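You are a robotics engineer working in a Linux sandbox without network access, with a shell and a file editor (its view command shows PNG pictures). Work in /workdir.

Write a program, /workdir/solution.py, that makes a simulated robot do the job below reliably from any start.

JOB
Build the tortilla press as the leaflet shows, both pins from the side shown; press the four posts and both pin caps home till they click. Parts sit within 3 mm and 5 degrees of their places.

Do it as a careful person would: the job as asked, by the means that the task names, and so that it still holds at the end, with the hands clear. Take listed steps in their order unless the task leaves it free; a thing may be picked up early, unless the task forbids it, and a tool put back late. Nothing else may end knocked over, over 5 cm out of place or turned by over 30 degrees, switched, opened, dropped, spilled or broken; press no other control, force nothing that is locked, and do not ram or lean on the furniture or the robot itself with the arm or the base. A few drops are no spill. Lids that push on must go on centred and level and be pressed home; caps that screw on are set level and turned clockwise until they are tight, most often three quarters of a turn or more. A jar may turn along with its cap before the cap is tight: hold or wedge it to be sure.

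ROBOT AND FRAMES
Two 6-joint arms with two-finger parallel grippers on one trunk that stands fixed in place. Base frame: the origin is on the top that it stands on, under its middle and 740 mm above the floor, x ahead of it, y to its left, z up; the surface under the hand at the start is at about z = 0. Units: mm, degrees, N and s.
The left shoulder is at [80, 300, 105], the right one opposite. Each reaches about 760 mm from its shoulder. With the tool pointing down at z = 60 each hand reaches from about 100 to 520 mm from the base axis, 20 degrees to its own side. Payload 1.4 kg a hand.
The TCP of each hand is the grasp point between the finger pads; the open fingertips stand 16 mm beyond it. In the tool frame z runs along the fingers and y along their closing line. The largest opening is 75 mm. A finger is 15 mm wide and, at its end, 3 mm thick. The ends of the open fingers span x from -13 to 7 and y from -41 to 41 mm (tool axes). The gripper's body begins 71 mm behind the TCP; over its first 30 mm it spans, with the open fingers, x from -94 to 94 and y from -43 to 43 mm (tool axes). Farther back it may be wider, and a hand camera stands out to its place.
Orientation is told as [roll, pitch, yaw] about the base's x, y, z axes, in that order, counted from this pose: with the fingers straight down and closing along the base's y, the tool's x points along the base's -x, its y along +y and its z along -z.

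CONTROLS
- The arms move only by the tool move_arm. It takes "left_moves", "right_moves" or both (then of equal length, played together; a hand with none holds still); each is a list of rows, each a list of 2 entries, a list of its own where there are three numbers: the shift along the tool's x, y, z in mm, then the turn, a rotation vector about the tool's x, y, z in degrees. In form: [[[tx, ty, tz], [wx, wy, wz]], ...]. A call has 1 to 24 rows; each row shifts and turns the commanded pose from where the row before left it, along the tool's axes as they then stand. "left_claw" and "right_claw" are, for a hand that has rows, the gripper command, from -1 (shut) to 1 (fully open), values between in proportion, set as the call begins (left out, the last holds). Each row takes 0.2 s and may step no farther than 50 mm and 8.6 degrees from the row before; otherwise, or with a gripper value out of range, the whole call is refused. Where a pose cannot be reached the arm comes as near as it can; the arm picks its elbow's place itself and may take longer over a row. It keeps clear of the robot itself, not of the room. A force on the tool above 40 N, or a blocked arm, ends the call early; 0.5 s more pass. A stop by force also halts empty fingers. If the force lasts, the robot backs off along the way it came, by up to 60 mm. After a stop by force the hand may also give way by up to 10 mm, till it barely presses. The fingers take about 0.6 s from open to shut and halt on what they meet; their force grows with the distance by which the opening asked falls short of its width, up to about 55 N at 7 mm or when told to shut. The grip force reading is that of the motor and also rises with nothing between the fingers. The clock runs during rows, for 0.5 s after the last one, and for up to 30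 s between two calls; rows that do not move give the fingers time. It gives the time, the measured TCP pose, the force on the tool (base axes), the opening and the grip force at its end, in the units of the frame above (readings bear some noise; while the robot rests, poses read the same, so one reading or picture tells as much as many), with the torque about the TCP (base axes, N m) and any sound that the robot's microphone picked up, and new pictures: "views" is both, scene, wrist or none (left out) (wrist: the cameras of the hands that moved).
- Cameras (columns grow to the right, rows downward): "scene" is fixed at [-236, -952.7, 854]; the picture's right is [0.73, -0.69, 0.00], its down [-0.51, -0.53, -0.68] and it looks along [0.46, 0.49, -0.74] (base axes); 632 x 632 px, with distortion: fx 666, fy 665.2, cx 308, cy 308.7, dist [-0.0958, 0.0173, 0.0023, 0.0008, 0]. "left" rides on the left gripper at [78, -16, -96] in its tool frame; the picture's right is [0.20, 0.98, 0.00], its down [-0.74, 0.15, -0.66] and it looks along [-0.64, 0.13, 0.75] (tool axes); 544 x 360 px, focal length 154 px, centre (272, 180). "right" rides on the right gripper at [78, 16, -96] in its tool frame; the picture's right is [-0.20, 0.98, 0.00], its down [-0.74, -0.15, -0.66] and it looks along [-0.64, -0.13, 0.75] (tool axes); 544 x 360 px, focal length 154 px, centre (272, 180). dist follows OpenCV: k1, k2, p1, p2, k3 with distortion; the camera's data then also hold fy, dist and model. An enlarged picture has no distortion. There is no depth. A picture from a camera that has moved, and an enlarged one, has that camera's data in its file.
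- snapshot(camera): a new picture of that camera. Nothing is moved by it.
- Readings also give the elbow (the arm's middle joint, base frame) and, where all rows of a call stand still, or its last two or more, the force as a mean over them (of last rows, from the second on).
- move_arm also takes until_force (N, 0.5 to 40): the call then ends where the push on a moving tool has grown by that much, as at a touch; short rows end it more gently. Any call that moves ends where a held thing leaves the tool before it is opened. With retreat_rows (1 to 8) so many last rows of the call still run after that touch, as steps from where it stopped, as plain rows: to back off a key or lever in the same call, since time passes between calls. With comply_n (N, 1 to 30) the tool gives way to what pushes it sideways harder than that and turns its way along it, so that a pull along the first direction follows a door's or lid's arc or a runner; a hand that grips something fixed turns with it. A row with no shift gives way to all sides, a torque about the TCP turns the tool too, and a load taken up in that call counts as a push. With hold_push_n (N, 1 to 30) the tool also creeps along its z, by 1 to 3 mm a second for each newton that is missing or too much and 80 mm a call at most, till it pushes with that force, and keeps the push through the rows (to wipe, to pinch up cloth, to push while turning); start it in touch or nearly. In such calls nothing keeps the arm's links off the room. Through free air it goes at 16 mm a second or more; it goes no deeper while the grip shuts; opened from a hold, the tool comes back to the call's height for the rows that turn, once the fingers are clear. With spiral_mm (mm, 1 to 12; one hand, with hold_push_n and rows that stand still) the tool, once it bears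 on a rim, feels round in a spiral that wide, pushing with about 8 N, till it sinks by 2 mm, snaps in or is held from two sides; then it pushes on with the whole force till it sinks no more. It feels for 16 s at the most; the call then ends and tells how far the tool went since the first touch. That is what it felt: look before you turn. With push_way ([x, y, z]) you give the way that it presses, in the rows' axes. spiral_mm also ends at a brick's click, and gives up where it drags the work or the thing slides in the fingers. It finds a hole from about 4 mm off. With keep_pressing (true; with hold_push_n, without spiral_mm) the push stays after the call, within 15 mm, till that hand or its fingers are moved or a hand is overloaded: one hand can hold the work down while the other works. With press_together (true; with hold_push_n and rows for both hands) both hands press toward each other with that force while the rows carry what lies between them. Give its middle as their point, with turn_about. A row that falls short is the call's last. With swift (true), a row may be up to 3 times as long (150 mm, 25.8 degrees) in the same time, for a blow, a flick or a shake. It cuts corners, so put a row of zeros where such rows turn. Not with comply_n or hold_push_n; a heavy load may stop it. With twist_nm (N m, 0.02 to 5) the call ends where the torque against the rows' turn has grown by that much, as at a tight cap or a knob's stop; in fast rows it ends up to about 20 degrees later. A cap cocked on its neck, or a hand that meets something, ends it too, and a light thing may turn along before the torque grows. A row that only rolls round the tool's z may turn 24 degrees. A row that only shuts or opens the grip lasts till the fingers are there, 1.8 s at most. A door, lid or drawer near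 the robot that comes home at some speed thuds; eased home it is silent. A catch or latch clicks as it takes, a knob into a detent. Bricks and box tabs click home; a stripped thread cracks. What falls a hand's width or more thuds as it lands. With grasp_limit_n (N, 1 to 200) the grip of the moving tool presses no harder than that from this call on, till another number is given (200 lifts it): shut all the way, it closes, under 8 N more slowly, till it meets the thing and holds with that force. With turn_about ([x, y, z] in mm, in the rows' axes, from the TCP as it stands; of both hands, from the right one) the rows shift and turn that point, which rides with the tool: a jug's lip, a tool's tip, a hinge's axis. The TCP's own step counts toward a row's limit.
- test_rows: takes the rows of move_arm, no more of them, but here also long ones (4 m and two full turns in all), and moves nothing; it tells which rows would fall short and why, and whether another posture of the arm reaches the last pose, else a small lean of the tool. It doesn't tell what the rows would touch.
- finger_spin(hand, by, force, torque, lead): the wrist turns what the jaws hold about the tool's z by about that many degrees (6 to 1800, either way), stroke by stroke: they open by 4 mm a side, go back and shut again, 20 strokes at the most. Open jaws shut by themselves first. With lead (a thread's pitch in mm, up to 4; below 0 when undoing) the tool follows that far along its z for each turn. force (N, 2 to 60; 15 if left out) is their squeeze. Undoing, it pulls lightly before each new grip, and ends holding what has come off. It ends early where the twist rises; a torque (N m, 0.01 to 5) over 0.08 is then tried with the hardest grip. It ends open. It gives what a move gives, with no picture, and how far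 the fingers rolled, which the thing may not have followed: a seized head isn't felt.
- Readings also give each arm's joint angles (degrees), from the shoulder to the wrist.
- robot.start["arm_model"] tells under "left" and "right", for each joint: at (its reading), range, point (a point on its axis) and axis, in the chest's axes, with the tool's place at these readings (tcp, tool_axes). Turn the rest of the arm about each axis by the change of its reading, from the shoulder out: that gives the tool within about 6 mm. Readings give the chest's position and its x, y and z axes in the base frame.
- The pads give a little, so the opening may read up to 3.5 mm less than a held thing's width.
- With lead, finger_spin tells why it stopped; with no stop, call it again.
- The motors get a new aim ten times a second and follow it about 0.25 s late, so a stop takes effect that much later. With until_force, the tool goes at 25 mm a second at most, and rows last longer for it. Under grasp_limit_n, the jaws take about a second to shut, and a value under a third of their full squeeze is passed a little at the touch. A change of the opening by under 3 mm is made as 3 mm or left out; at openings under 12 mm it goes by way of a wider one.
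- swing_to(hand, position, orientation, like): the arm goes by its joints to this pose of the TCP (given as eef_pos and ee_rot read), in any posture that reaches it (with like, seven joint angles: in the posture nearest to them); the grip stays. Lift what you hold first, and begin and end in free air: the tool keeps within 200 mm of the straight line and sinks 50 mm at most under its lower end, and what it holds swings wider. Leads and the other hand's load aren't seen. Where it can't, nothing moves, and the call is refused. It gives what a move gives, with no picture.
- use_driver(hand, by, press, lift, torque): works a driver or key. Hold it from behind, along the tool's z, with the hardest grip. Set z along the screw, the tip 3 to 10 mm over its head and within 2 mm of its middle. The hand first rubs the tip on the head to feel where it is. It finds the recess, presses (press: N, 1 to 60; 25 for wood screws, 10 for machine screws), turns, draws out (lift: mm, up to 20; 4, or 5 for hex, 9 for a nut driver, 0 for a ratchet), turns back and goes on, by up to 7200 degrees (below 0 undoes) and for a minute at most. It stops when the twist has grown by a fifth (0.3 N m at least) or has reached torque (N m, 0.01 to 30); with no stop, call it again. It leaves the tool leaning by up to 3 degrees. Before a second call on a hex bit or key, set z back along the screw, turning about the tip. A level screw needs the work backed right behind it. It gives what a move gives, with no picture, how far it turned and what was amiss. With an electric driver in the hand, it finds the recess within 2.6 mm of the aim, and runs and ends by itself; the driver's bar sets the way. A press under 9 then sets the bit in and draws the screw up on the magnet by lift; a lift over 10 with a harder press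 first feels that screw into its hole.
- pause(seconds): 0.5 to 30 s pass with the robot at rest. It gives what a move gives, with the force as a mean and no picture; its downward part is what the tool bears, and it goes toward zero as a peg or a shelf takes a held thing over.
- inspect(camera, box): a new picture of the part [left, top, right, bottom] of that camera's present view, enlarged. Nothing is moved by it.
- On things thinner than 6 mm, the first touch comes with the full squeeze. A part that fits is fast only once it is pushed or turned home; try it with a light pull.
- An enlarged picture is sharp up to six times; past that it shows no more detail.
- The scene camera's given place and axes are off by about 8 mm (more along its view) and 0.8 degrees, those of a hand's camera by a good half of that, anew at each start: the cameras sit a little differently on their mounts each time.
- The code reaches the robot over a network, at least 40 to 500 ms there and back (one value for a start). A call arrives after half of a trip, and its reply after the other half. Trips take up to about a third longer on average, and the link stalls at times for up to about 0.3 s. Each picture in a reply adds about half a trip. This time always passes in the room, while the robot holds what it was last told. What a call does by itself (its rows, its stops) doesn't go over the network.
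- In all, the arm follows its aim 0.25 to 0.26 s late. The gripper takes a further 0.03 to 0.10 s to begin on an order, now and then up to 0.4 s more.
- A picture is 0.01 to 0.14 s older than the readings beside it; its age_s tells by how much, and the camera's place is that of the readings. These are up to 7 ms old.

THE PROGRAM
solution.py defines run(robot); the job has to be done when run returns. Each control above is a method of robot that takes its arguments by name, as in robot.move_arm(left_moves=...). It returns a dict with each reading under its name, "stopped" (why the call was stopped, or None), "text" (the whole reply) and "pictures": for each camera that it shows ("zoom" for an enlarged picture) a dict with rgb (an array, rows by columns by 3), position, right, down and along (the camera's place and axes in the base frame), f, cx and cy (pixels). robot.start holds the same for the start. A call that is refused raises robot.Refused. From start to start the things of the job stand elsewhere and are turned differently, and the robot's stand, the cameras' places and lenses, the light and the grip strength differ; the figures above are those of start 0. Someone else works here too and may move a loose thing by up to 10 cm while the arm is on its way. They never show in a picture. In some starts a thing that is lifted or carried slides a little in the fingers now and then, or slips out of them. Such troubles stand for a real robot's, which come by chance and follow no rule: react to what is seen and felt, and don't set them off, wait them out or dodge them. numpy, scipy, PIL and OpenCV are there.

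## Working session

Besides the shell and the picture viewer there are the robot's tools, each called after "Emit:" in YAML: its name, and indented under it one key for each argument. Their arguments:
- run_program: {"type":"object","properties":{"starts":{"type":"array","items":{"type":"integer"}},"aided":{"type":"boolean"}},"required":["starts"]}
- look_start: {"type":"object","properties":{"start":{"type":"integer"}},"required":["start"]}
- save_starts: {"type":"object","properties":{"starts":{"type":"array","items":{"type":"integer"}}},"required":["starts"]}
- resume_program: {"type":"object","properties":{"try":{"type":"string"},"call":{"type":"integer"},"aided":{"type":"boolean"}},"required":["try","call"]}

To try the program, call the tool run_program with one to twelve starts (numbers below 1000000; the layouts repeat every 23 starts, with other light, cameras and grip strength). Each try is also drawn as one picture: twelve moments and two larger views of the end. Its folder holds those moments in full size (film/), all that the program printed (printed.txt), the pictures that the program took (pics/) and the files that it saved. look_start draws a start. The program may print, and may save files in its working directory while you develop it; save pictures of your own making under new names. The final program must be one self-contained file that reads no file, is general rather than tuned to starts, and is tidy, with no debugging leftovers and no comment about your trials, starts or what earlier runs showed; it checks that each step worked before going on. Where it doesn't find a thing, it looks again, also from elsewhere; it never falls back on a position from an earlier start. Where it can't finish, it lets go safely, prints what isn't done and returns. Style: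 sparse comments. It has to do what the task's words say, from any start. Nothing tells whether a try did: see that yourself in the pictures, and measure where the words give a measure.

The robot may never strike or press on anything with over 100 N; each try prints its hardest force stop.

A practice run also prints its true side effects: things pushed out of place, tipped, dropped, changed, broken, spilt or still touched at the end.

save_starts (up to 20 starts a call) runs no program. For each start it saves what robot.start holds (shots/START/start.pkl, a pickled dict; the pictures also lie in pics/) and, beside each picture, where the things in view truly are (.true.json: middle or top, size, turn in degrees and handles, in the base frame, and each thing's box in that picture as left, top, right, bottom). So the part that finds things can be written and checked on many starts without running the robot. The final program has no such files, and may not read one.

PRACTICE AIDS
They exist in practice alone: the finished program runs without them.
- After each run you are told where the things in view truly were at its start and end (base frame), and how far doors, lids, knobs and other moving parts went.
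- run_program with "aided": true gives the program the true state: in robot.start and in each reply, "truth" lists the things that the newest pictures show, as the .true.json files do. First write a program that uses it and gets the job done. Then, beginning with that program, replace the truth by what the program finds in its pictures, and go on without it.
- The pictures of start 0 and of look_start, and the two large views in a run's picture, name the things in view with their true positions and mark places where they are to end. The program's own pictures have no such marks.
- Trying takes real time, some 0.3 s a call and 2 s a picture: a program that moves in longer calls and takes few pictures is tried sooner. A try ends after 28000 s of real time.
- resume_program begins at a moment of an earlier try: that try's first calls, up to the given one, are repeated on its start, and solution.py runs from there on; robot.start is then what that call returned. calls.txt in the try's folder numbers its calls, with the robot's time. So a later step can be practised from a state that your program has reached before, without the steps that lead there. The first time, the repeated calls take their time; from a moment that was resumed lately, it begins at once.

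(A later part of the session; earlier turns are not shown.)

View /workdir/dev/o.jpg

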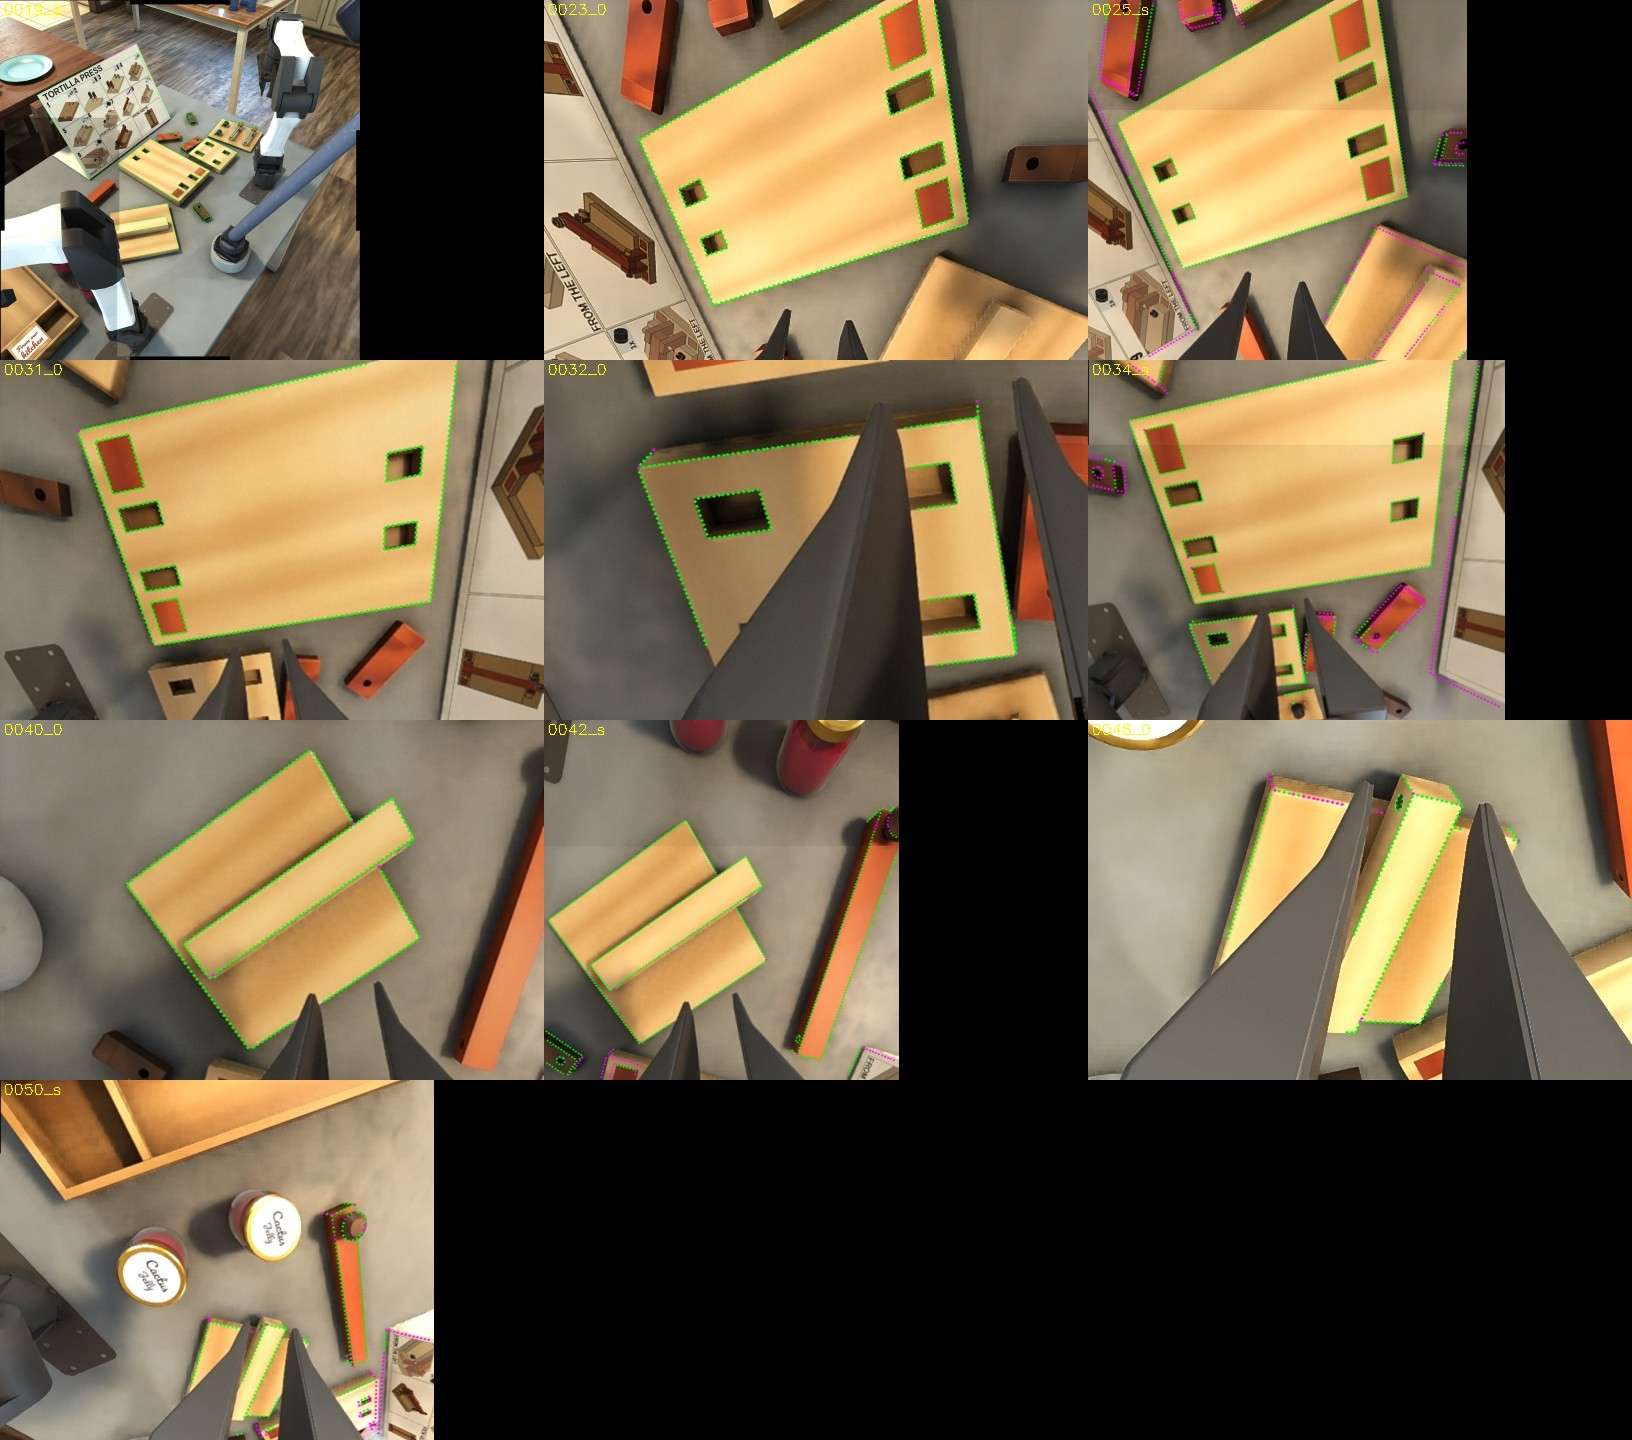

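```bash
cd /workdir; ls; wc -l src/*; diff -r src dev/src_056 && echo same
```

```text
dev
pics
runs
shots
solution.py
src
start0
    68 src/a_geom.py
    52 src/b_kin.py
   242 src/c_shapes.py
   269 src/d_vision.py
   240 src/e_arm.py
   406 src/f_cell.py
   422 src/g_find.py
   196 src/h_plan.py
   650 src/i_job.py
     9 src/j_run.py
  2554 total
same
```

```bash
cd /workdir; cat src/i_job.py
```

```text
ROUND, SPINS = ("pin", "cap"), range(-45, 46, 15)
FIRM, LEAD = 38.0, 1.1


def tip_up(seat, angle):
    """Pushing a pin tilts the soft wrist and dips the tip, which jams it; a tip that is led high frees itself."""
    return about(seat[:3, 3], angle * X) @ seat


class Missing(Trouble):
    """A part was not found in a whole search."""


class Builder:
    def __init__(self, cell):
        self.cell, self.survey = cell, Survey(cell)
        self.base = next(t for t in self.survey.missing if t.name == "base")
        self.failed, self.awkward, self.pins = [], Counter(), {}
        self.aimed, self.taken, self.caught = None, None, False

    def find(self, name):
        """The nearest loose part of that name; it is looked for if none is known."""
        for again in (True, False):
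            parts = [t for t in self.cell.named(name) if not t.built]
            if parts and self.base in self.cell.things:
                return min(parts, key=lambda t: (self.awkward[t], np.linalg.norm(t.middle() - self.base.middle())))
            if again:
                self.survey.run(("base", name))
        raise Missing(f"the {'base' if parts else name} cannot be found")

    def bar(self, name):
        return next((t for t in self.cell.named(name) if t.built), None) or self.find(name)

    @staticmethod
    def holds(arm):
        return arm.width - 5 < arm.gap < arm.width + 3

    def check_grip(self, arm):
        if not self.holds(arm):
            raise Lost(arm.held)

    def check_stayed(self, arm, tray, focus):
        """A light tray could have come up with the part that was taken from it."""
        self.cell.observe(arm, [tray], focus, 70, play=np.zeros(6))

    def prepare(self):
        for arm in self.cell.arms:
            found = self.cell.find_fingers(arm)
            self.cell.park(arm)
            if not found:
                self.cell.find_fingers(arm)
        self.survey.run(PARTS, thorough=True)
        self.find("base")

    def withdraw(self):
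        """Empties the hands and takes them out of the way."""
        for arm in self.cell.arms:
            arm.aim, part = arm.read, arm.held
            if part and part.built:
                self.let_go(arm, self.taken[1], self.base, None)
            elif part:
                self.put_back(arm)
                arm.held = None
                self.survey.forget(part)
            if arm.hand.T[2, 3] < 150:
                arm.lift(45)
        for arm in self.cell.arms:
            self.cell.park(arm)

    def put_back(self, arm):
        """Returns a part to where it was taken from, or else sets it down below the hand, as long as it is held."""
        tool, opening = self.taken
        away = apart(arm.hand.T, backed(tool, 40))[0] > 12
        if away and arm.gap > 3:
            arm.lift(55)
        if away and arm.gap > 3:
            try:
                self.cell.park(self.cell.other(arm))
                self.cell.travel(arm, backed(tool, 40))
            except Trouble:
                tool = shift(0, 0, -self.cell.drop(arm.held)) @ arm.hand.T
        for height, pace in ((10, 12), (0, 4)):
            if arm.gap > 3:
                arm.glide(backed(tool, height), pace, touching=not height)
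        if arm.gap > 3:
            self.let_go(arm, opening, None, None)

    def recover(self, trouble):
        """Gives up what is no longer certain, and looks for it anew."""
        self.failed += [self.aimed] * bool(self.aimed)
        self.aimed = None
        self.withdraw()
        if isinstance(trouble, Lost):
            thing = trouble.thing
            thing.built &= thing.name not in BARS or BARS[thing.name].x in self.pins
            self.survey.forget(self.base if thing.built else thing)
        if isinstance(trouble, Missing):
            for thing in [t for t in self.cell.things if not t.built and t.name not in ("base", "leaflet")]:
                self.survey.forget(thing)
        self.survey.run()
        self.find("base")

    def pick(self, part, step, lift):
        """Takes a part, unless a close look shows that the plan does not suit it."""
        cell, arm, g, planned = self.cell, step.arm, step.grasp, part.T
        on_part = inv(part.T) @ step.source[1] @ g.T
        resting = [part.parent, part] if part.parent else [part]
        self.aimed = arm, part.T @ on_part
        cell.park(cell.other(arm))
        cell.travel(arm, backed(part.T @ on_part, 40), g.opening)
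        for height in (22, 22, None):
            aimed = inv(arm.hand.T) @ part.T
            cell.observe(arm, resting, part.corners(), 45 if part.parent else 14)
            distance, angle = apart(planned @ on_part, part.T @ on_part)
            if distance > 12 or angle > 12 or not arm.can_hold(part.T @ on_part):
                return False
            distance, angle = apart(aimed @ on_part, inv(arm.hand.T) @ part.T @ on_part)
            if distance < 4 and angle < 3 or height is None:
                break
            arm.settle(backed(part.T @ on_part, height))
        arm.settle(backed(part.T @ on_part, 18))
        arm.settle(part.T @ on_part, 8, 2)
        arm.set_gap(0)
        self.taken = arm.hand.T, g.opening
        slip = (inv(arm.hand.T) @ part.T @ on_part)[:3, 3]
        arm.held, arm.width = part, g.width
        arm.grip = arm.first_grip = shift(slip[0], 0, slip[2]) @ inv(g.T)
        part.parent = part.floor = None
        self.check_grip(arm)
        if lift:
            arm.lift(lift)
            arm.loosen(2 * (part.name in BARS))
            self.check_grip(arm)
        if lift and resting[0] not in (part, self.base):
            self.check_stayed(arm, resting[0], apply(planned, part.shape.corners()))
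        return True

    def let_go(self, arm, opening, parent, floor):
        part, arm.held = arm.held, None
        part.parent, part.floor, part.doubt = parent, floor, Part.PUT
        arm.set_gap(opening)
        arm.lift(40)
        part.level()

    def put_down(self, part, step):
        cell, arm, (station, target) = self.cell, step.arm, step.target
        floor, was = apply(target, part.shape.corners())[:, 2].min(), self.base.T
        cell.travel(arm, shift(0, 0, 40) @ target @ inv(arm.grip))
        for height in (8, None):
            self.check_grip(arm)
            if station.on:
                cell.observe(arm, [self.base], np.vstack([part.corners(), apply(target, part.shape.corners())]), 45)
                target, was = self.base.T @ inv(was) @ target, self.base.T
            if height:
                arm.settle(shift(0, 0, height) @ target @ inv(arm.grip), 12)
        arm.glide(shift(0, 0, -0.8) @ target @ inv(arm.grip), 3, touching=True)
        self.let_go(arm, step.grasp.opening, station.on, floor)

    def leeway(self, part, poses):
        """How much room each pose leaves all round the part, on whatever it would lie."""
        points = np.vstack([part.shape.corners(), part.shape.edges[::25, :3]])
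        P = points @ poses[:, :3, :3].transpose(0, 2, 1) + poses[:, None, :3, 3]
        floor, room = P[..., 2].min(), np.full(P.shape[:2], np.inf)
        P[..., 2] = floor + 5
        for thing in [t for t in self.cell.things if t is not part] + [self.cell.stand]:
            for solid in thing.shape.solids:
                if apply(thing.T, solid.corners)[:, 2].max() > floor + 3:
                    room = np.minimum(room, solid.distance(apply(inv(thing.T), P)))
        return room.min(1)

    def post_stations(self, post):
        width, height, _ = POSTS[post.name]
        standing = [flat(x, y, yaw, DECK)
                    for x, y in ((-25, -55), (-25, 0), (-25, 55), (25, -55), (25, 55)) for yaw in range(0, 180, 20)]
        lying = [flat(0, y, yaw, DECK + z) @ pose(rot(turn)) @ shift(0, 0, -height / 2) for y in (-50, 0, 50)
                 for z, turn, step in ((8, 90 * X, 20), (width / 2, 90 * Y, 30)) for yaw in range(0, 360, step)]
        poses = self.base.T @ np.array(standing + lying)
        return [Station([T, T @ HALF_TURN], on=self.base) for T in poses[self.leeway(post, poses) > 10]]

    def table_stations(self, part):
        """Free places among the known things where a large part can be laid down, turned."""
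        known = ConvexHull(np.vstack([t.corners()[:, :2] for t in self.cell.things])).equations
        grid, out = table_grid(15), []
        grid = grid[((grid[:, :2] @ known[:, :2].T + known[:, 2]).max(1) < -40)
                    & (np.linalg.norm(grid - part.T[:3, 3], axis=1) < 260)]
        for yaw in range(0, 360, 30):
            poses = np.array([flat(x, y, yaw)
                              for x, y, _ in sorted(grid, key=lambda p: np.linalg.norm(p - part.T[:3, 3]))])
            for margin in (18, 8):
                poses_left = poses[self.leeway(part, poses) > margin]
                while len(poses_left):
                    T = poses_left[0]
                    out.append(Station([T], cost=apart(T, part.T)[0] / 150 + (margin < 18)))
                    poses_left = poses_left[np.linalg.norm(poses_left[:, :3, 3] - T[:3, 3], axis=1) > 70]
        return out

    def plan(self, part, grasps, stations):
        """The fingers turn a round part freely about its axis, and they right a post that lies askew."""
        poses = [part.T]
        if part.name in ROUND:
            poses = spun(part.T, SPINS if abs(part.T[2, 1]) < 0.9 else range(0, 360, 20))
        if part.name in POSTS and part.floor is None:
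            poses = [part.T @ pose(rot(Z * turn)) for turn in range(-20, 21, 10)]
        return Planner(self.cell, part, grasps, [Station(poses), *stations], self.failed).solve()

    def look_closely(self, arm, part):
        woods = [t for t in self.cell.things if KINDS[t.name].colour == "wood" and t is not part and not t.built]
        nearest = min(woods, key=lambda t: t.shape.solids[0].distance(apply(inv(t.T), part.middle())))
        part.doubt = np.maximum(part.doubt, Part.PUT)
        self.cell.observe(arm, [nearest, part], part.corners(), 45)

    def shove(self, part):
        """Pushes a part that the fingers cannot get round to where it has more room."""
        cell, middle, C, choices = self.cell, part.middle(), part.corners(), []
        for way, length, aside in product(spokes(Z, 36), (40, 80), (-4, 0, 4)):
            behind = middle * (1, 1, 0) + (((C - middle) @ way).min() - 14) * way + (C[:, 2].min() + 22) * Z
            moves = np.array([shift(*s * way) for s in range(0, length + 1, 10)])
            tools = moves @ pose(np.column_stack([way, np.cross(way, Z), -Z]), behind) @ shift(0, aside)
            free = np.minimum(self.leeway(part, moves @ part.T), 18)
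            for arm in cell.arms if free.min() > min(free[0], 0) - 2 and free[-2] > max(free[0], 0) else ():
                room = min(cell.room(arm, T, 0, [part]).min() for T in (backed(tools[0], 30), *tools))
                if room > 0 and arm.chain.slack(arm.rough_joints(tools)).min() > 4:
                    merit = free.mean() / 6 + min(room, 1.5) - length / 100 - abs(aside) / 10
                    choices.append((merit, arm, inv(part.T) @ tools[[0, -1]]))
        if choices:
            _, arm, ends = max(choices, key=lambda c: c[0])
            cell.park(cell.other(arm))
            cell.travel(arm, backed(part.T @ ends[0], 45), 0)
            self.look_closely(arm, part)
            arm.settle(backed(part.T @ ends[0], 25))
            arm.trace(part.T @ ends, 6)
            part.T = arm.hand.T @ inv(ends[0])

    def reconsider(self, part):
        """A part for which there is no plan gets, in turn, a close look, a new search round it, and a shove."""
        self.awkward[part] += 1
        turn = self.awkward[part] % 3
        near = [t for t in self.cell.things if np.linalg.norm(t.middle() - part.middle()) < 120]
        arm = turn != 2 and self.cell.overlook(part.middle(), 280)
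        if arm:
            self.look_closely(arm, part)
        if turn == 0 and part.name in SMALL:
            self.shove(part)
        for thing in [t for t in near if turn != 1 and t.name in SMALL and not t.built]:
            self.survey.forget(thing)

    def fetch(self, part, grasps, stations, goal, lift=38):
        """Takes up a part, if need be by way of other places, till a hand holds it as its goal needs."""
        for _ in range(9):
            try:
                step, *later = self.plan(part, grasps, [*(stations(part) if lift else []), goal])
            except Trouble:
                self.reconsider(part)
                raise
            if self.pick(part, step, lift):
                self.aimed = step.arm, step.target[1] @ step.grasp.T
                if not later:
                    return step
                self.put_down(part, step)
        raise Trouble(f"the {part.name} cannot be taken in the right way")

    def miss(self, part, seat, point=(0, 0, 0)):
        """How far a point of the part is from where it is in the seat, in the axes of the base."""
        return apply(inv(self.base.T) @ part.T, point) - apply(seat, point)

    def fit_post(self, name, side):
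        cell, base, (width, height, x) = self.cell, self.base, POSTS[name]
        post = self.find(name)
        seat = shift(x, side * POST_Y, DECK - SOCKET_DEPTH)
        goal = Station([base.T @ seat, base.T @ seat @ HALF_TURN], [(0, 0, 45)], price=tilt_price(9))
        step = self.fetch(post, post_grasps(width, height), self.post_stations, goal)
        arm = step.arm
        if step.target[1][:3, 0] @ base.T[:3, 0] < 0:
            seat = seat @ HALF_TURN

        def above(z):
            return base.T @ shift(0, 0, z) @ seat @ inv(arm.grip)

        def off_centre():
            return np.abs(self.miss(post, seat)[:2]).max()

        def look():
            cell.observe(arm, [base], apply(base.T @ seat, [(0, 0, 15), (0, 0, 60)]), 70)

        cell.travel(arm, above(45))
        self.check_grip(arm)
        look()
        for _ in range(14):
            for _ in range(3):
                arm.arrive(above(SOCKET_DEPTH + 4), 12 * Z)
                if off_centre() < 1.2:
                    break
            self.check_grip(arm)
            look()
            if off_centre() < 1.3:
                arm.glide(above(6), 4, touching=True)
                if self.miss(post, seat)[2] < SOCKET_DEPTH - 4.5:
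                    break
                look()
        else:
            raise Trouble(f"the {name} does not find its socket")
        if not cell.press({arm: (above(0), apply(base.T @ seat, 0 * Z), -Z)}):
            raise Trouble(f"the {name} does not click")
        self.let_go(arm, step.grasp.opening, base, None)
        cell.things.remove(post)
        base.shape = base.shape.joined(post.shape, seat)

    def look_at_press(self, arm, *parts):
        cell, base = self.cell, self.base
        focus = np.vstack([t.corners() for t in (base, *parts, arm.held) if t])
        cell.observe(arm, [base, *parts], base.corners(), 10, cell.witness(None, base, focus, 10))

    def crookedness(self, part):
        """How far the hole of the lid or lever is off along the press, and its free end across."""
< truncated lines 317-363 >
...l(ready), 6, touching=True)
        raise Trouble(f"the {part.name} does not go between its posts")

    def set_down(self, arm, part, opening):
        base, bar, fix = self.base, BARS[part.name], np.zeros(2)
        scale = (0.3 if bar.x in self.pins else 1, 0.65)
        for _ in range(4):
            for _ in range(4):
                turn = about(bar.x * X, -np.degrees(fix[1] / bar.x / 2) * Z)
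                arm.glide(base.T @ shift(fix[0], 0, 0.3) @ bar.seat @ turn @ inv(arm.grip), 3, touching=True)
                if np.abs(self.crookedness(part) * scale).max() < 0.7:
                    break
                fix = np.clip(fix - self.crookedness(part) * 0.8, -5, 5)
            self.check_grip(arm)
            self.look_at_press(arm)
            log('  set', part.name, fix.round(1), self.crookedness(part).round(1), self.miss(part, bar.seat).round(1), arm.force)
            if np.abs(self.crookedness(part) * scale).max() < 1.1:
                break
        self.let_go(arm, opening, base, None)
        part.doubt = np.array([2, 2, 2, 1, 1, 1.0])
        self.look_at_press(arm, part)

    def turn_upright(self, part):
        """Rolls a bar that lies on its side so far that, let go, it tips onto its bottom."""
        up = np.sign(part.T[2, 1])
        tipped = about(-15 * up * Y, 30 * up * X)
        places = sorted(self.table_stations(part), key=lambda s: s.cost)[:40]
        step = self.fetch(part, side_grasps(up), lambda part: [], Station([s.poses[0] @ tipped for s in places]))
        self.put_down(part, step)
        part.T = step.target[1] @ inv(tipped)

    def lay(self, name):
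        """Lays the lid or the lever between its posts, or puts it straight if it lies there already."""
        base, bar, part = self.base, BARS[name], self.bar(name)
        if abs(part.T[2, 1]) > 0.7:
            self.turn_upright(part)
        for tries in range(4):
            off = np.abs(self.miss(part, bar.seat, bar.x * X))
            inside = (off < (9, 3, 5)).all() and apart(part.T, base.T @ bar.seat)[1] < 8
            log('  lay', name, off.round(1), self.crookedness(part).round(1))
            allowed = np.add((1.6 + (bar.x in self.pins), 2.6), 0.4 * tries)
            if inside and (np.abs(self.crookedness(part)) < allowed).all():
                part.built = True
                return
            goal = Station([base.T @ bar.seat], [(0, 0, 40), base.T[:3, :3] @ bar.hover], price=tilt_price(30))
            grasps = fitting(part.shape, bar_grasps(*bar.hold))
            step = self.fetch(part, grasps, self.table_stations, goal, 0 if inside else 38)
            if not inside:
                self.roll_in(step.arm, part)
            self.set_down(step.arm, part, step.grasp.opening)
        raise Trouble(f"the {name} does not lie straight")

    def review(self, name):
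        """Takes a new look at the lid or the lever, and puts it straight if need be."""
        cell, part = self.cell, self.bar(name)
        for arm in cell.arms:
            cell.park(arm)
        arm = part.built and cell.overlook(self.base.middle(), 290)
        if arm:
            part.doubt = np.array([1.5, 2.5, 0.5, 0.3, 0.3, 1.2])
            self.look_at_press(arm, part)
        self.lay(name)

    def round_stations(self, part):
        out = []
        rest = shift(0, -30) @ about((0, 7.6, -8.9), -PIN_SLOPE * X) if part.name == "pin" else np.eye(4)
        levels = {0: [(x, y) for x in (-80, 0, 80) for y in (-140, 140)]}
        if part.name == "cap":
            levels[DECK + PLATE] = [(x, y) for x in (-35, 35) for y in (-50, 50)]
        for z, spots in levels.items():
            poses = self.base.T @ np.array([flat(x, y, yaw, z + 8.9) @ rest
                                            for x, y in spots for yaw in range(0, 360, 30)])
            out += [Station(spun(T, SPINS), cost=1.0 * (z > 0), on=self.base)
                    for T in poses[self.leeway(part, poses) > 14]]
        return out

    def axle_station(self, seat, side, way, sight=1.0, alone=False):
        """A pin or cap at its seat, coming from one side; the hand's camera should look along it."""
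        T, out = self.base.T @ seat, side * self.base.T[:3, 1]

        def price(arm, tools):
            ray = tools[..., :3, :] @ arm.mount[:, 3] - (T[:3, 3] - 40 * out)
            askew = np.degrees(np.arccos(ray @ out / np.linalg.norm(ray, axis=-1)))
            corners = tools[..., None, :3, :] @ np.column_stack([Planner.EXTREMES[:, :3], np.ones(4)])[:, :, None]
            beyond = (Planner.EXTREMES[:, 3] - (corners[..., 0] - self.base.T[:3, 3]) @ out).max(-1)
            across = (sight == 0) | (np.abs(tools[..., :3, 1] @ out) < 0.5)
            fits = (arm.sign * out[1] > 0) & across & (alone | (beyond < -2))
            return np.where(fits, sight * (askew / 45) ** 2, np.inf)

        ways = [way * out, way * out + 35 * Z]
        return Station(spun(T, range(-45, 46, 5)), ways, -12 * out * (not alone), price=price)

    def spin_of(self, step, seat):
        return seat @ pose(rot(Y * rotvec((self.base.T @ seat)[:3, :3].T @ step.target[1][:3, :3])[1]))

    def look_at_pin(self, arm, seat, eye, play, backdrop=None):
        """Gives the eye's view; an earlier one as a backdrop keeps edges behind the pin from being taken for it."""
        cell, base, pin = self.cell, self.base, arm.held
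        self.check_grip(arm)
        focus = np.vstack([pin.corners(), apply(base.T @ seat, (0, 8, 0))])
        view = cell.witness(eye, base, focus, 70)
        if view and backdrop:
            view.foreground = view.without(backdrop)
        witness = view or eye and cell.witness(None, base, focus, 80)
        cell.observe(arm, [base], focus, 60, witness, play)
        if witness:
            arm.first_grip = arm.grip
        log('  pin', self.miss(pin, seat).round(1), self.miss(pin, seat, 84 * Y).round(1), arm.force, base.T[:2, 3])
        return view

    def aim_pin(self, arm, seat):
        """Puts the tip before the hole. The hand's own camera cannot see the pin's slope, so the other hand watches."""
        cell, base, pin = self.cell, self.base, arm.held
        play = Cell.IN_HAND * (1, 1, 1, 1, 0.45, 1)

        def at(out, up=0):
            return base.T @ shift(0, -out, up) @ seat @ inv(arm.grip)

        cell.travel(arm, at(92, 35))
        self.check_grip(arm)
        shaft = np.vstack([apply(T, np.outer(range(40, 76, 5), Y)) for T in (pin.T, at(85) @ arm.grip)])
        ways = [unit(base.T[:3, :3] @ (x, y, -0.55)) for x in (-1, 1) for y in (-0.9, 0, 0.9)]
        eye = cell.overlook(shaft.mean(0), 330, ways, [cell.other(arm)], (shaft, pin))
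        backdrop = self.look_at_pin(arm, seat, eye, play)
        arm.glide(at(92))
        for tries in range(10):
            arm.arrive(at(81), -12 * base.T[:3, 1])
            self.look_at_pin(arm, seat, eye, play, backdrop)
            head, tip = (self.miss(pin, seat, y * Y)[::2] for y in (0, 84))
            if max(np.hypot(*head) - 0.6, np.hypot(*tip * (1, 0.5 if tip[1] > 0 else 0.9))) < 1.2 + 0.12 * tries:
                break
        return eye

    def slide_pin(self, arm, seat, eye, goal):
        """Slides the pin till it stands so far out, lining it up and wiggling where it sticks; true if it does."""
        base, pin, origin = self.base, arm.held, self.base.T @ seat

        def at(place):
            entering = length > 0 and out > 64
            lead = LEAD * (length > 0) + 0.5 * stalls * entering
            return arm.aim_for(base.T @ shift(aside * entering, -place) @ tip_up(seat, lead) @ inv(arm.grip))

        out, stalls, aside = -self.miss(pin, seat)[1], 0, 0
        length, start, read = out - goal, arm.aim, arm.read
        end = start @ inv(arm.aim_for(arm.hand.T)) @ arm.aim_for(shift(*length * base.T[:3, 1]) @ arm.hand.T)
        while (out - goal) * np.sign(length) > 4 + stalls / 2:
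            stride, hole = min(abs(out - goal) + 1.5, 10 if stalls else 17), base.T @ seat
            if stalls == 5 or apart(origin, hole)[0] > 12:
                return False
            if stalls:
                aside = np.clip(aside - 0.8 * self.miss(pin, seat, 42 * Y)[0], -4, 4)
                length, start, end, read = out - goal, at(out), at(goal), arm.read
                arm.send(arm.steps([between(start, end, -3 / abs(length))], 5), touching=True)
                arm.wiggle(between(start, end, stride / abs(length)), (0.7 + 0.8 * stalls) * base.T[:3, :3].T[::2])
            else:
                gone = (arm.read - read)[:3, 3] @ base.T[:3, 1] / length
                arm.send(arm.steps([between(start, end, gone + stride / abs(length))], 5), touching=True)
            base.doubt = np.array([2, 4, 0.2, 0.15, 0.15, 1.5])
            self.look_at_pin(arm, seat, eye, np.zeros(6))
            before, out = out, -self.miss(pin, seat)[1]
            dragged = apart(hole, base.T @ seat)[0]
            stalls = 0 if (before - out) * np.sign(length) - 2 * max(dragged - 1, 0) > 0.45 * stride else stalls + 1
        return True

    def fit_pin(self, name):
        """Puts a pin most of the way through; the rest is done together with its cap."""
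        if self.failed:
            self.review(name)
        base, pin, x = self.base, self.find("pin"), BARS[name].x
        seat = shift(x, -POST_Y - 15.6, BARS[name].z)

        def inside():
            in_line = all(np.hypot(*self.miss(pin, seat, y * Y)[::2]) < 12 for y in (0, 84))
            return in_line and self.miss(pin, seat)[1] > -66

        started = inside()
        goal = self.axle_station(shift(0, -16) @ seat, -1, 70, alone=True)
        step = self.fetch(pin, pin_grasps(), self.round_stations, goal, 0 if started else 38)
        arm, seat = step.arm, self.spin_of(step, seat)
        eye = None if started else self.aim_pin(arm, tip_up(seat, LEAD))
        try:
            if not self.slide_pin(arm, seat, eye, 16):
                self.slide_pin(arm, seat, eye, 90)
                raise Trouble("the pin does not go through")
        finally:
            if inside():
                pin.T = base.T @ shift(0, self.miss(pin, seat)[1]) @ seat
                self.let_go(arm, step.grasp.opening, base, None)
            elif self.holds(arm):
                arm.glide(shift(*-15 * base.T[:3, 1]) @ arm.hand.T, 5, touching=True)
        pin.built, self.pins[x] = True, pin

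    def plan_backing(self, pin, home, cap, goal):
        """Chooses how a hand bears against the pin's head so that it and the hand at the cap leave each other room."""
        back = self.axle_station(home, -1, 30, 0)
        back.force, goal.force = FIRM * self.base.T[:3, 1], -FIRM * self.base.T[:3, 1]
        for part, grasps, station, opposite in ((cap, cap_grasps(), goal, back), (pin, head_pushes(), back, goal)):
            step = Planner(self.cell, part, grasps, [station] * 2).solve()[0]
            opposite.helper = station.postures(step.arm, step.target[1] @ step.grasp.T)
        return step.arm, self.spin_of(step, home) @ step.grasp.T

    def fit_cap(self, name):
        cell, base, cap, x, z = self.cell, self.base, self.find("cap"), BARS[name].x, BARS[name].z
        pin = self.pins[x]
        seat, home = shift(x, POST_Y + 18, z), shift(x, -POST_Y - 15.6, z)
        goal = self.axle_station(seat, 1, 25)
        goal.opening = 25
        backer, bearing = self.plan_backing(pin, home, cap, goal)
        step = self.fetch(cap, cap_grasps(), self.round_stations, goal)
        arm, seat = step.arm, self.spin_of(step, seat)

        def at(out, up=0):
            return base.T @ shift(0, out, up) @ seat @ inv(arm.grip)

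        def look():
            self.check_grip(arm)
            focus = np.vstack([cap.corners(), apply(base.T @ seat, (0, -10, 0))])
            cell.observe(arm, [base], focus, 70, cell.witness(None, base, focus, 80))
            log('  cap', self.miss(cap, seat, -9 * Y).round(1), arm.force, backer.force, base.T[:2, 3])

        def backing_at(out, up=0):
            return base.T @ shift(0, -out, up) @ bearing

        def pressed_home():
            for _ in range(10):
                arm.arrive(at(16), 12 * base.T[:3, 1])
                look()
                if np.hypot(*self.miss(cap, seat, -9 * Y)[::2]) < 1.6:
                    break
            arm.glide(at(5), 3, touching=True)
            way = base.T[:3, 1]
            if cell.press({arm: (at(0), apply(base.T @ seat, 0 * Y), -way),
                           backer: (backing_at(0), apply(base.T @ home, -8 * Y), way)}):
                return True
            base.doubt = np.array([3, 4, 0.2, 0.15, 0.15, 1.5])
            arm.glide(at(20), 5, touching=True)

        cell.travel(arm, at(28, 35))
        look()
        arm.glide(at(28))
        behind = max(9 - self.miss(pin, home)[1], 25)
        cell.travel(backer, backing_at(behind, 30), 0)
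        for up in (0, None):
            cell.observe(backer, [base], pin.corners(), 70, cell.witness(None, base, pin.corners(), 80))
            if up is not None:
                backer.settle(backing_at(behind, up), 8, 2)
        backer.glide(backing_at(0), 4, touching=True)
        pin.T = base.T @ home
        try:
            cap.built = any(pressed_home() for _ in range(4))
        finally:
            span = apart(arm.hand.T, backer.hand.T)[0]
            backer.glide(backing_at(25), 8, touching=True)
            self.caught = apart(arm.hand.T, backer.hand.T)[0] < span + 10
            log('  span', apart(arm.hand.T, backer.hand.T)[0] - span)
            if cap.built:
                self.let_go(arm, goal.opening, base, None)
            else:
                arm.glide(at(28), 8, touching=True)
        if self.caught:
            raise Trouble(f"the {backer.side} hand is caught on the pin and stays there")
        if not cap.built:
            raise Trouble("the cap does not click")
        backer.lift(35)

    def steps(self):
        """The leaflet's steps in their order."""
        out = [("finding the parts", self.prepare, ())]
        out += [(f"the {label} {name}", self.fit_post, (name, side))
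                for name in POSTS for label, side in (("left", 1), ("right", -1))]
        for name in BARS:
            out += [(f"the {name}", self.lay, (name,)), (f"the {name}'s pin", self.fit_pin, (name,)),
                    (f"the {name}'s cap", self.fit_cap, (name,)), (f"the check of the {name}", self.review, (name,))]
        return out

    def attempt(self, action, arguments=(), recovering=True):
        self.failed, patience, trouble = [], 12, None
        while patience > 0 and not self.caught:
            try:
                if trouble and recovering:
                    self.recover(trouble)
                action(*arguments)
                self.aimed = None
                return True
            except Exception as error:
                print(f"Trouble: {error}.")
                trouble, patience = error, patience - (6 if isinstance(error, Missing) else 1)
        return False
```

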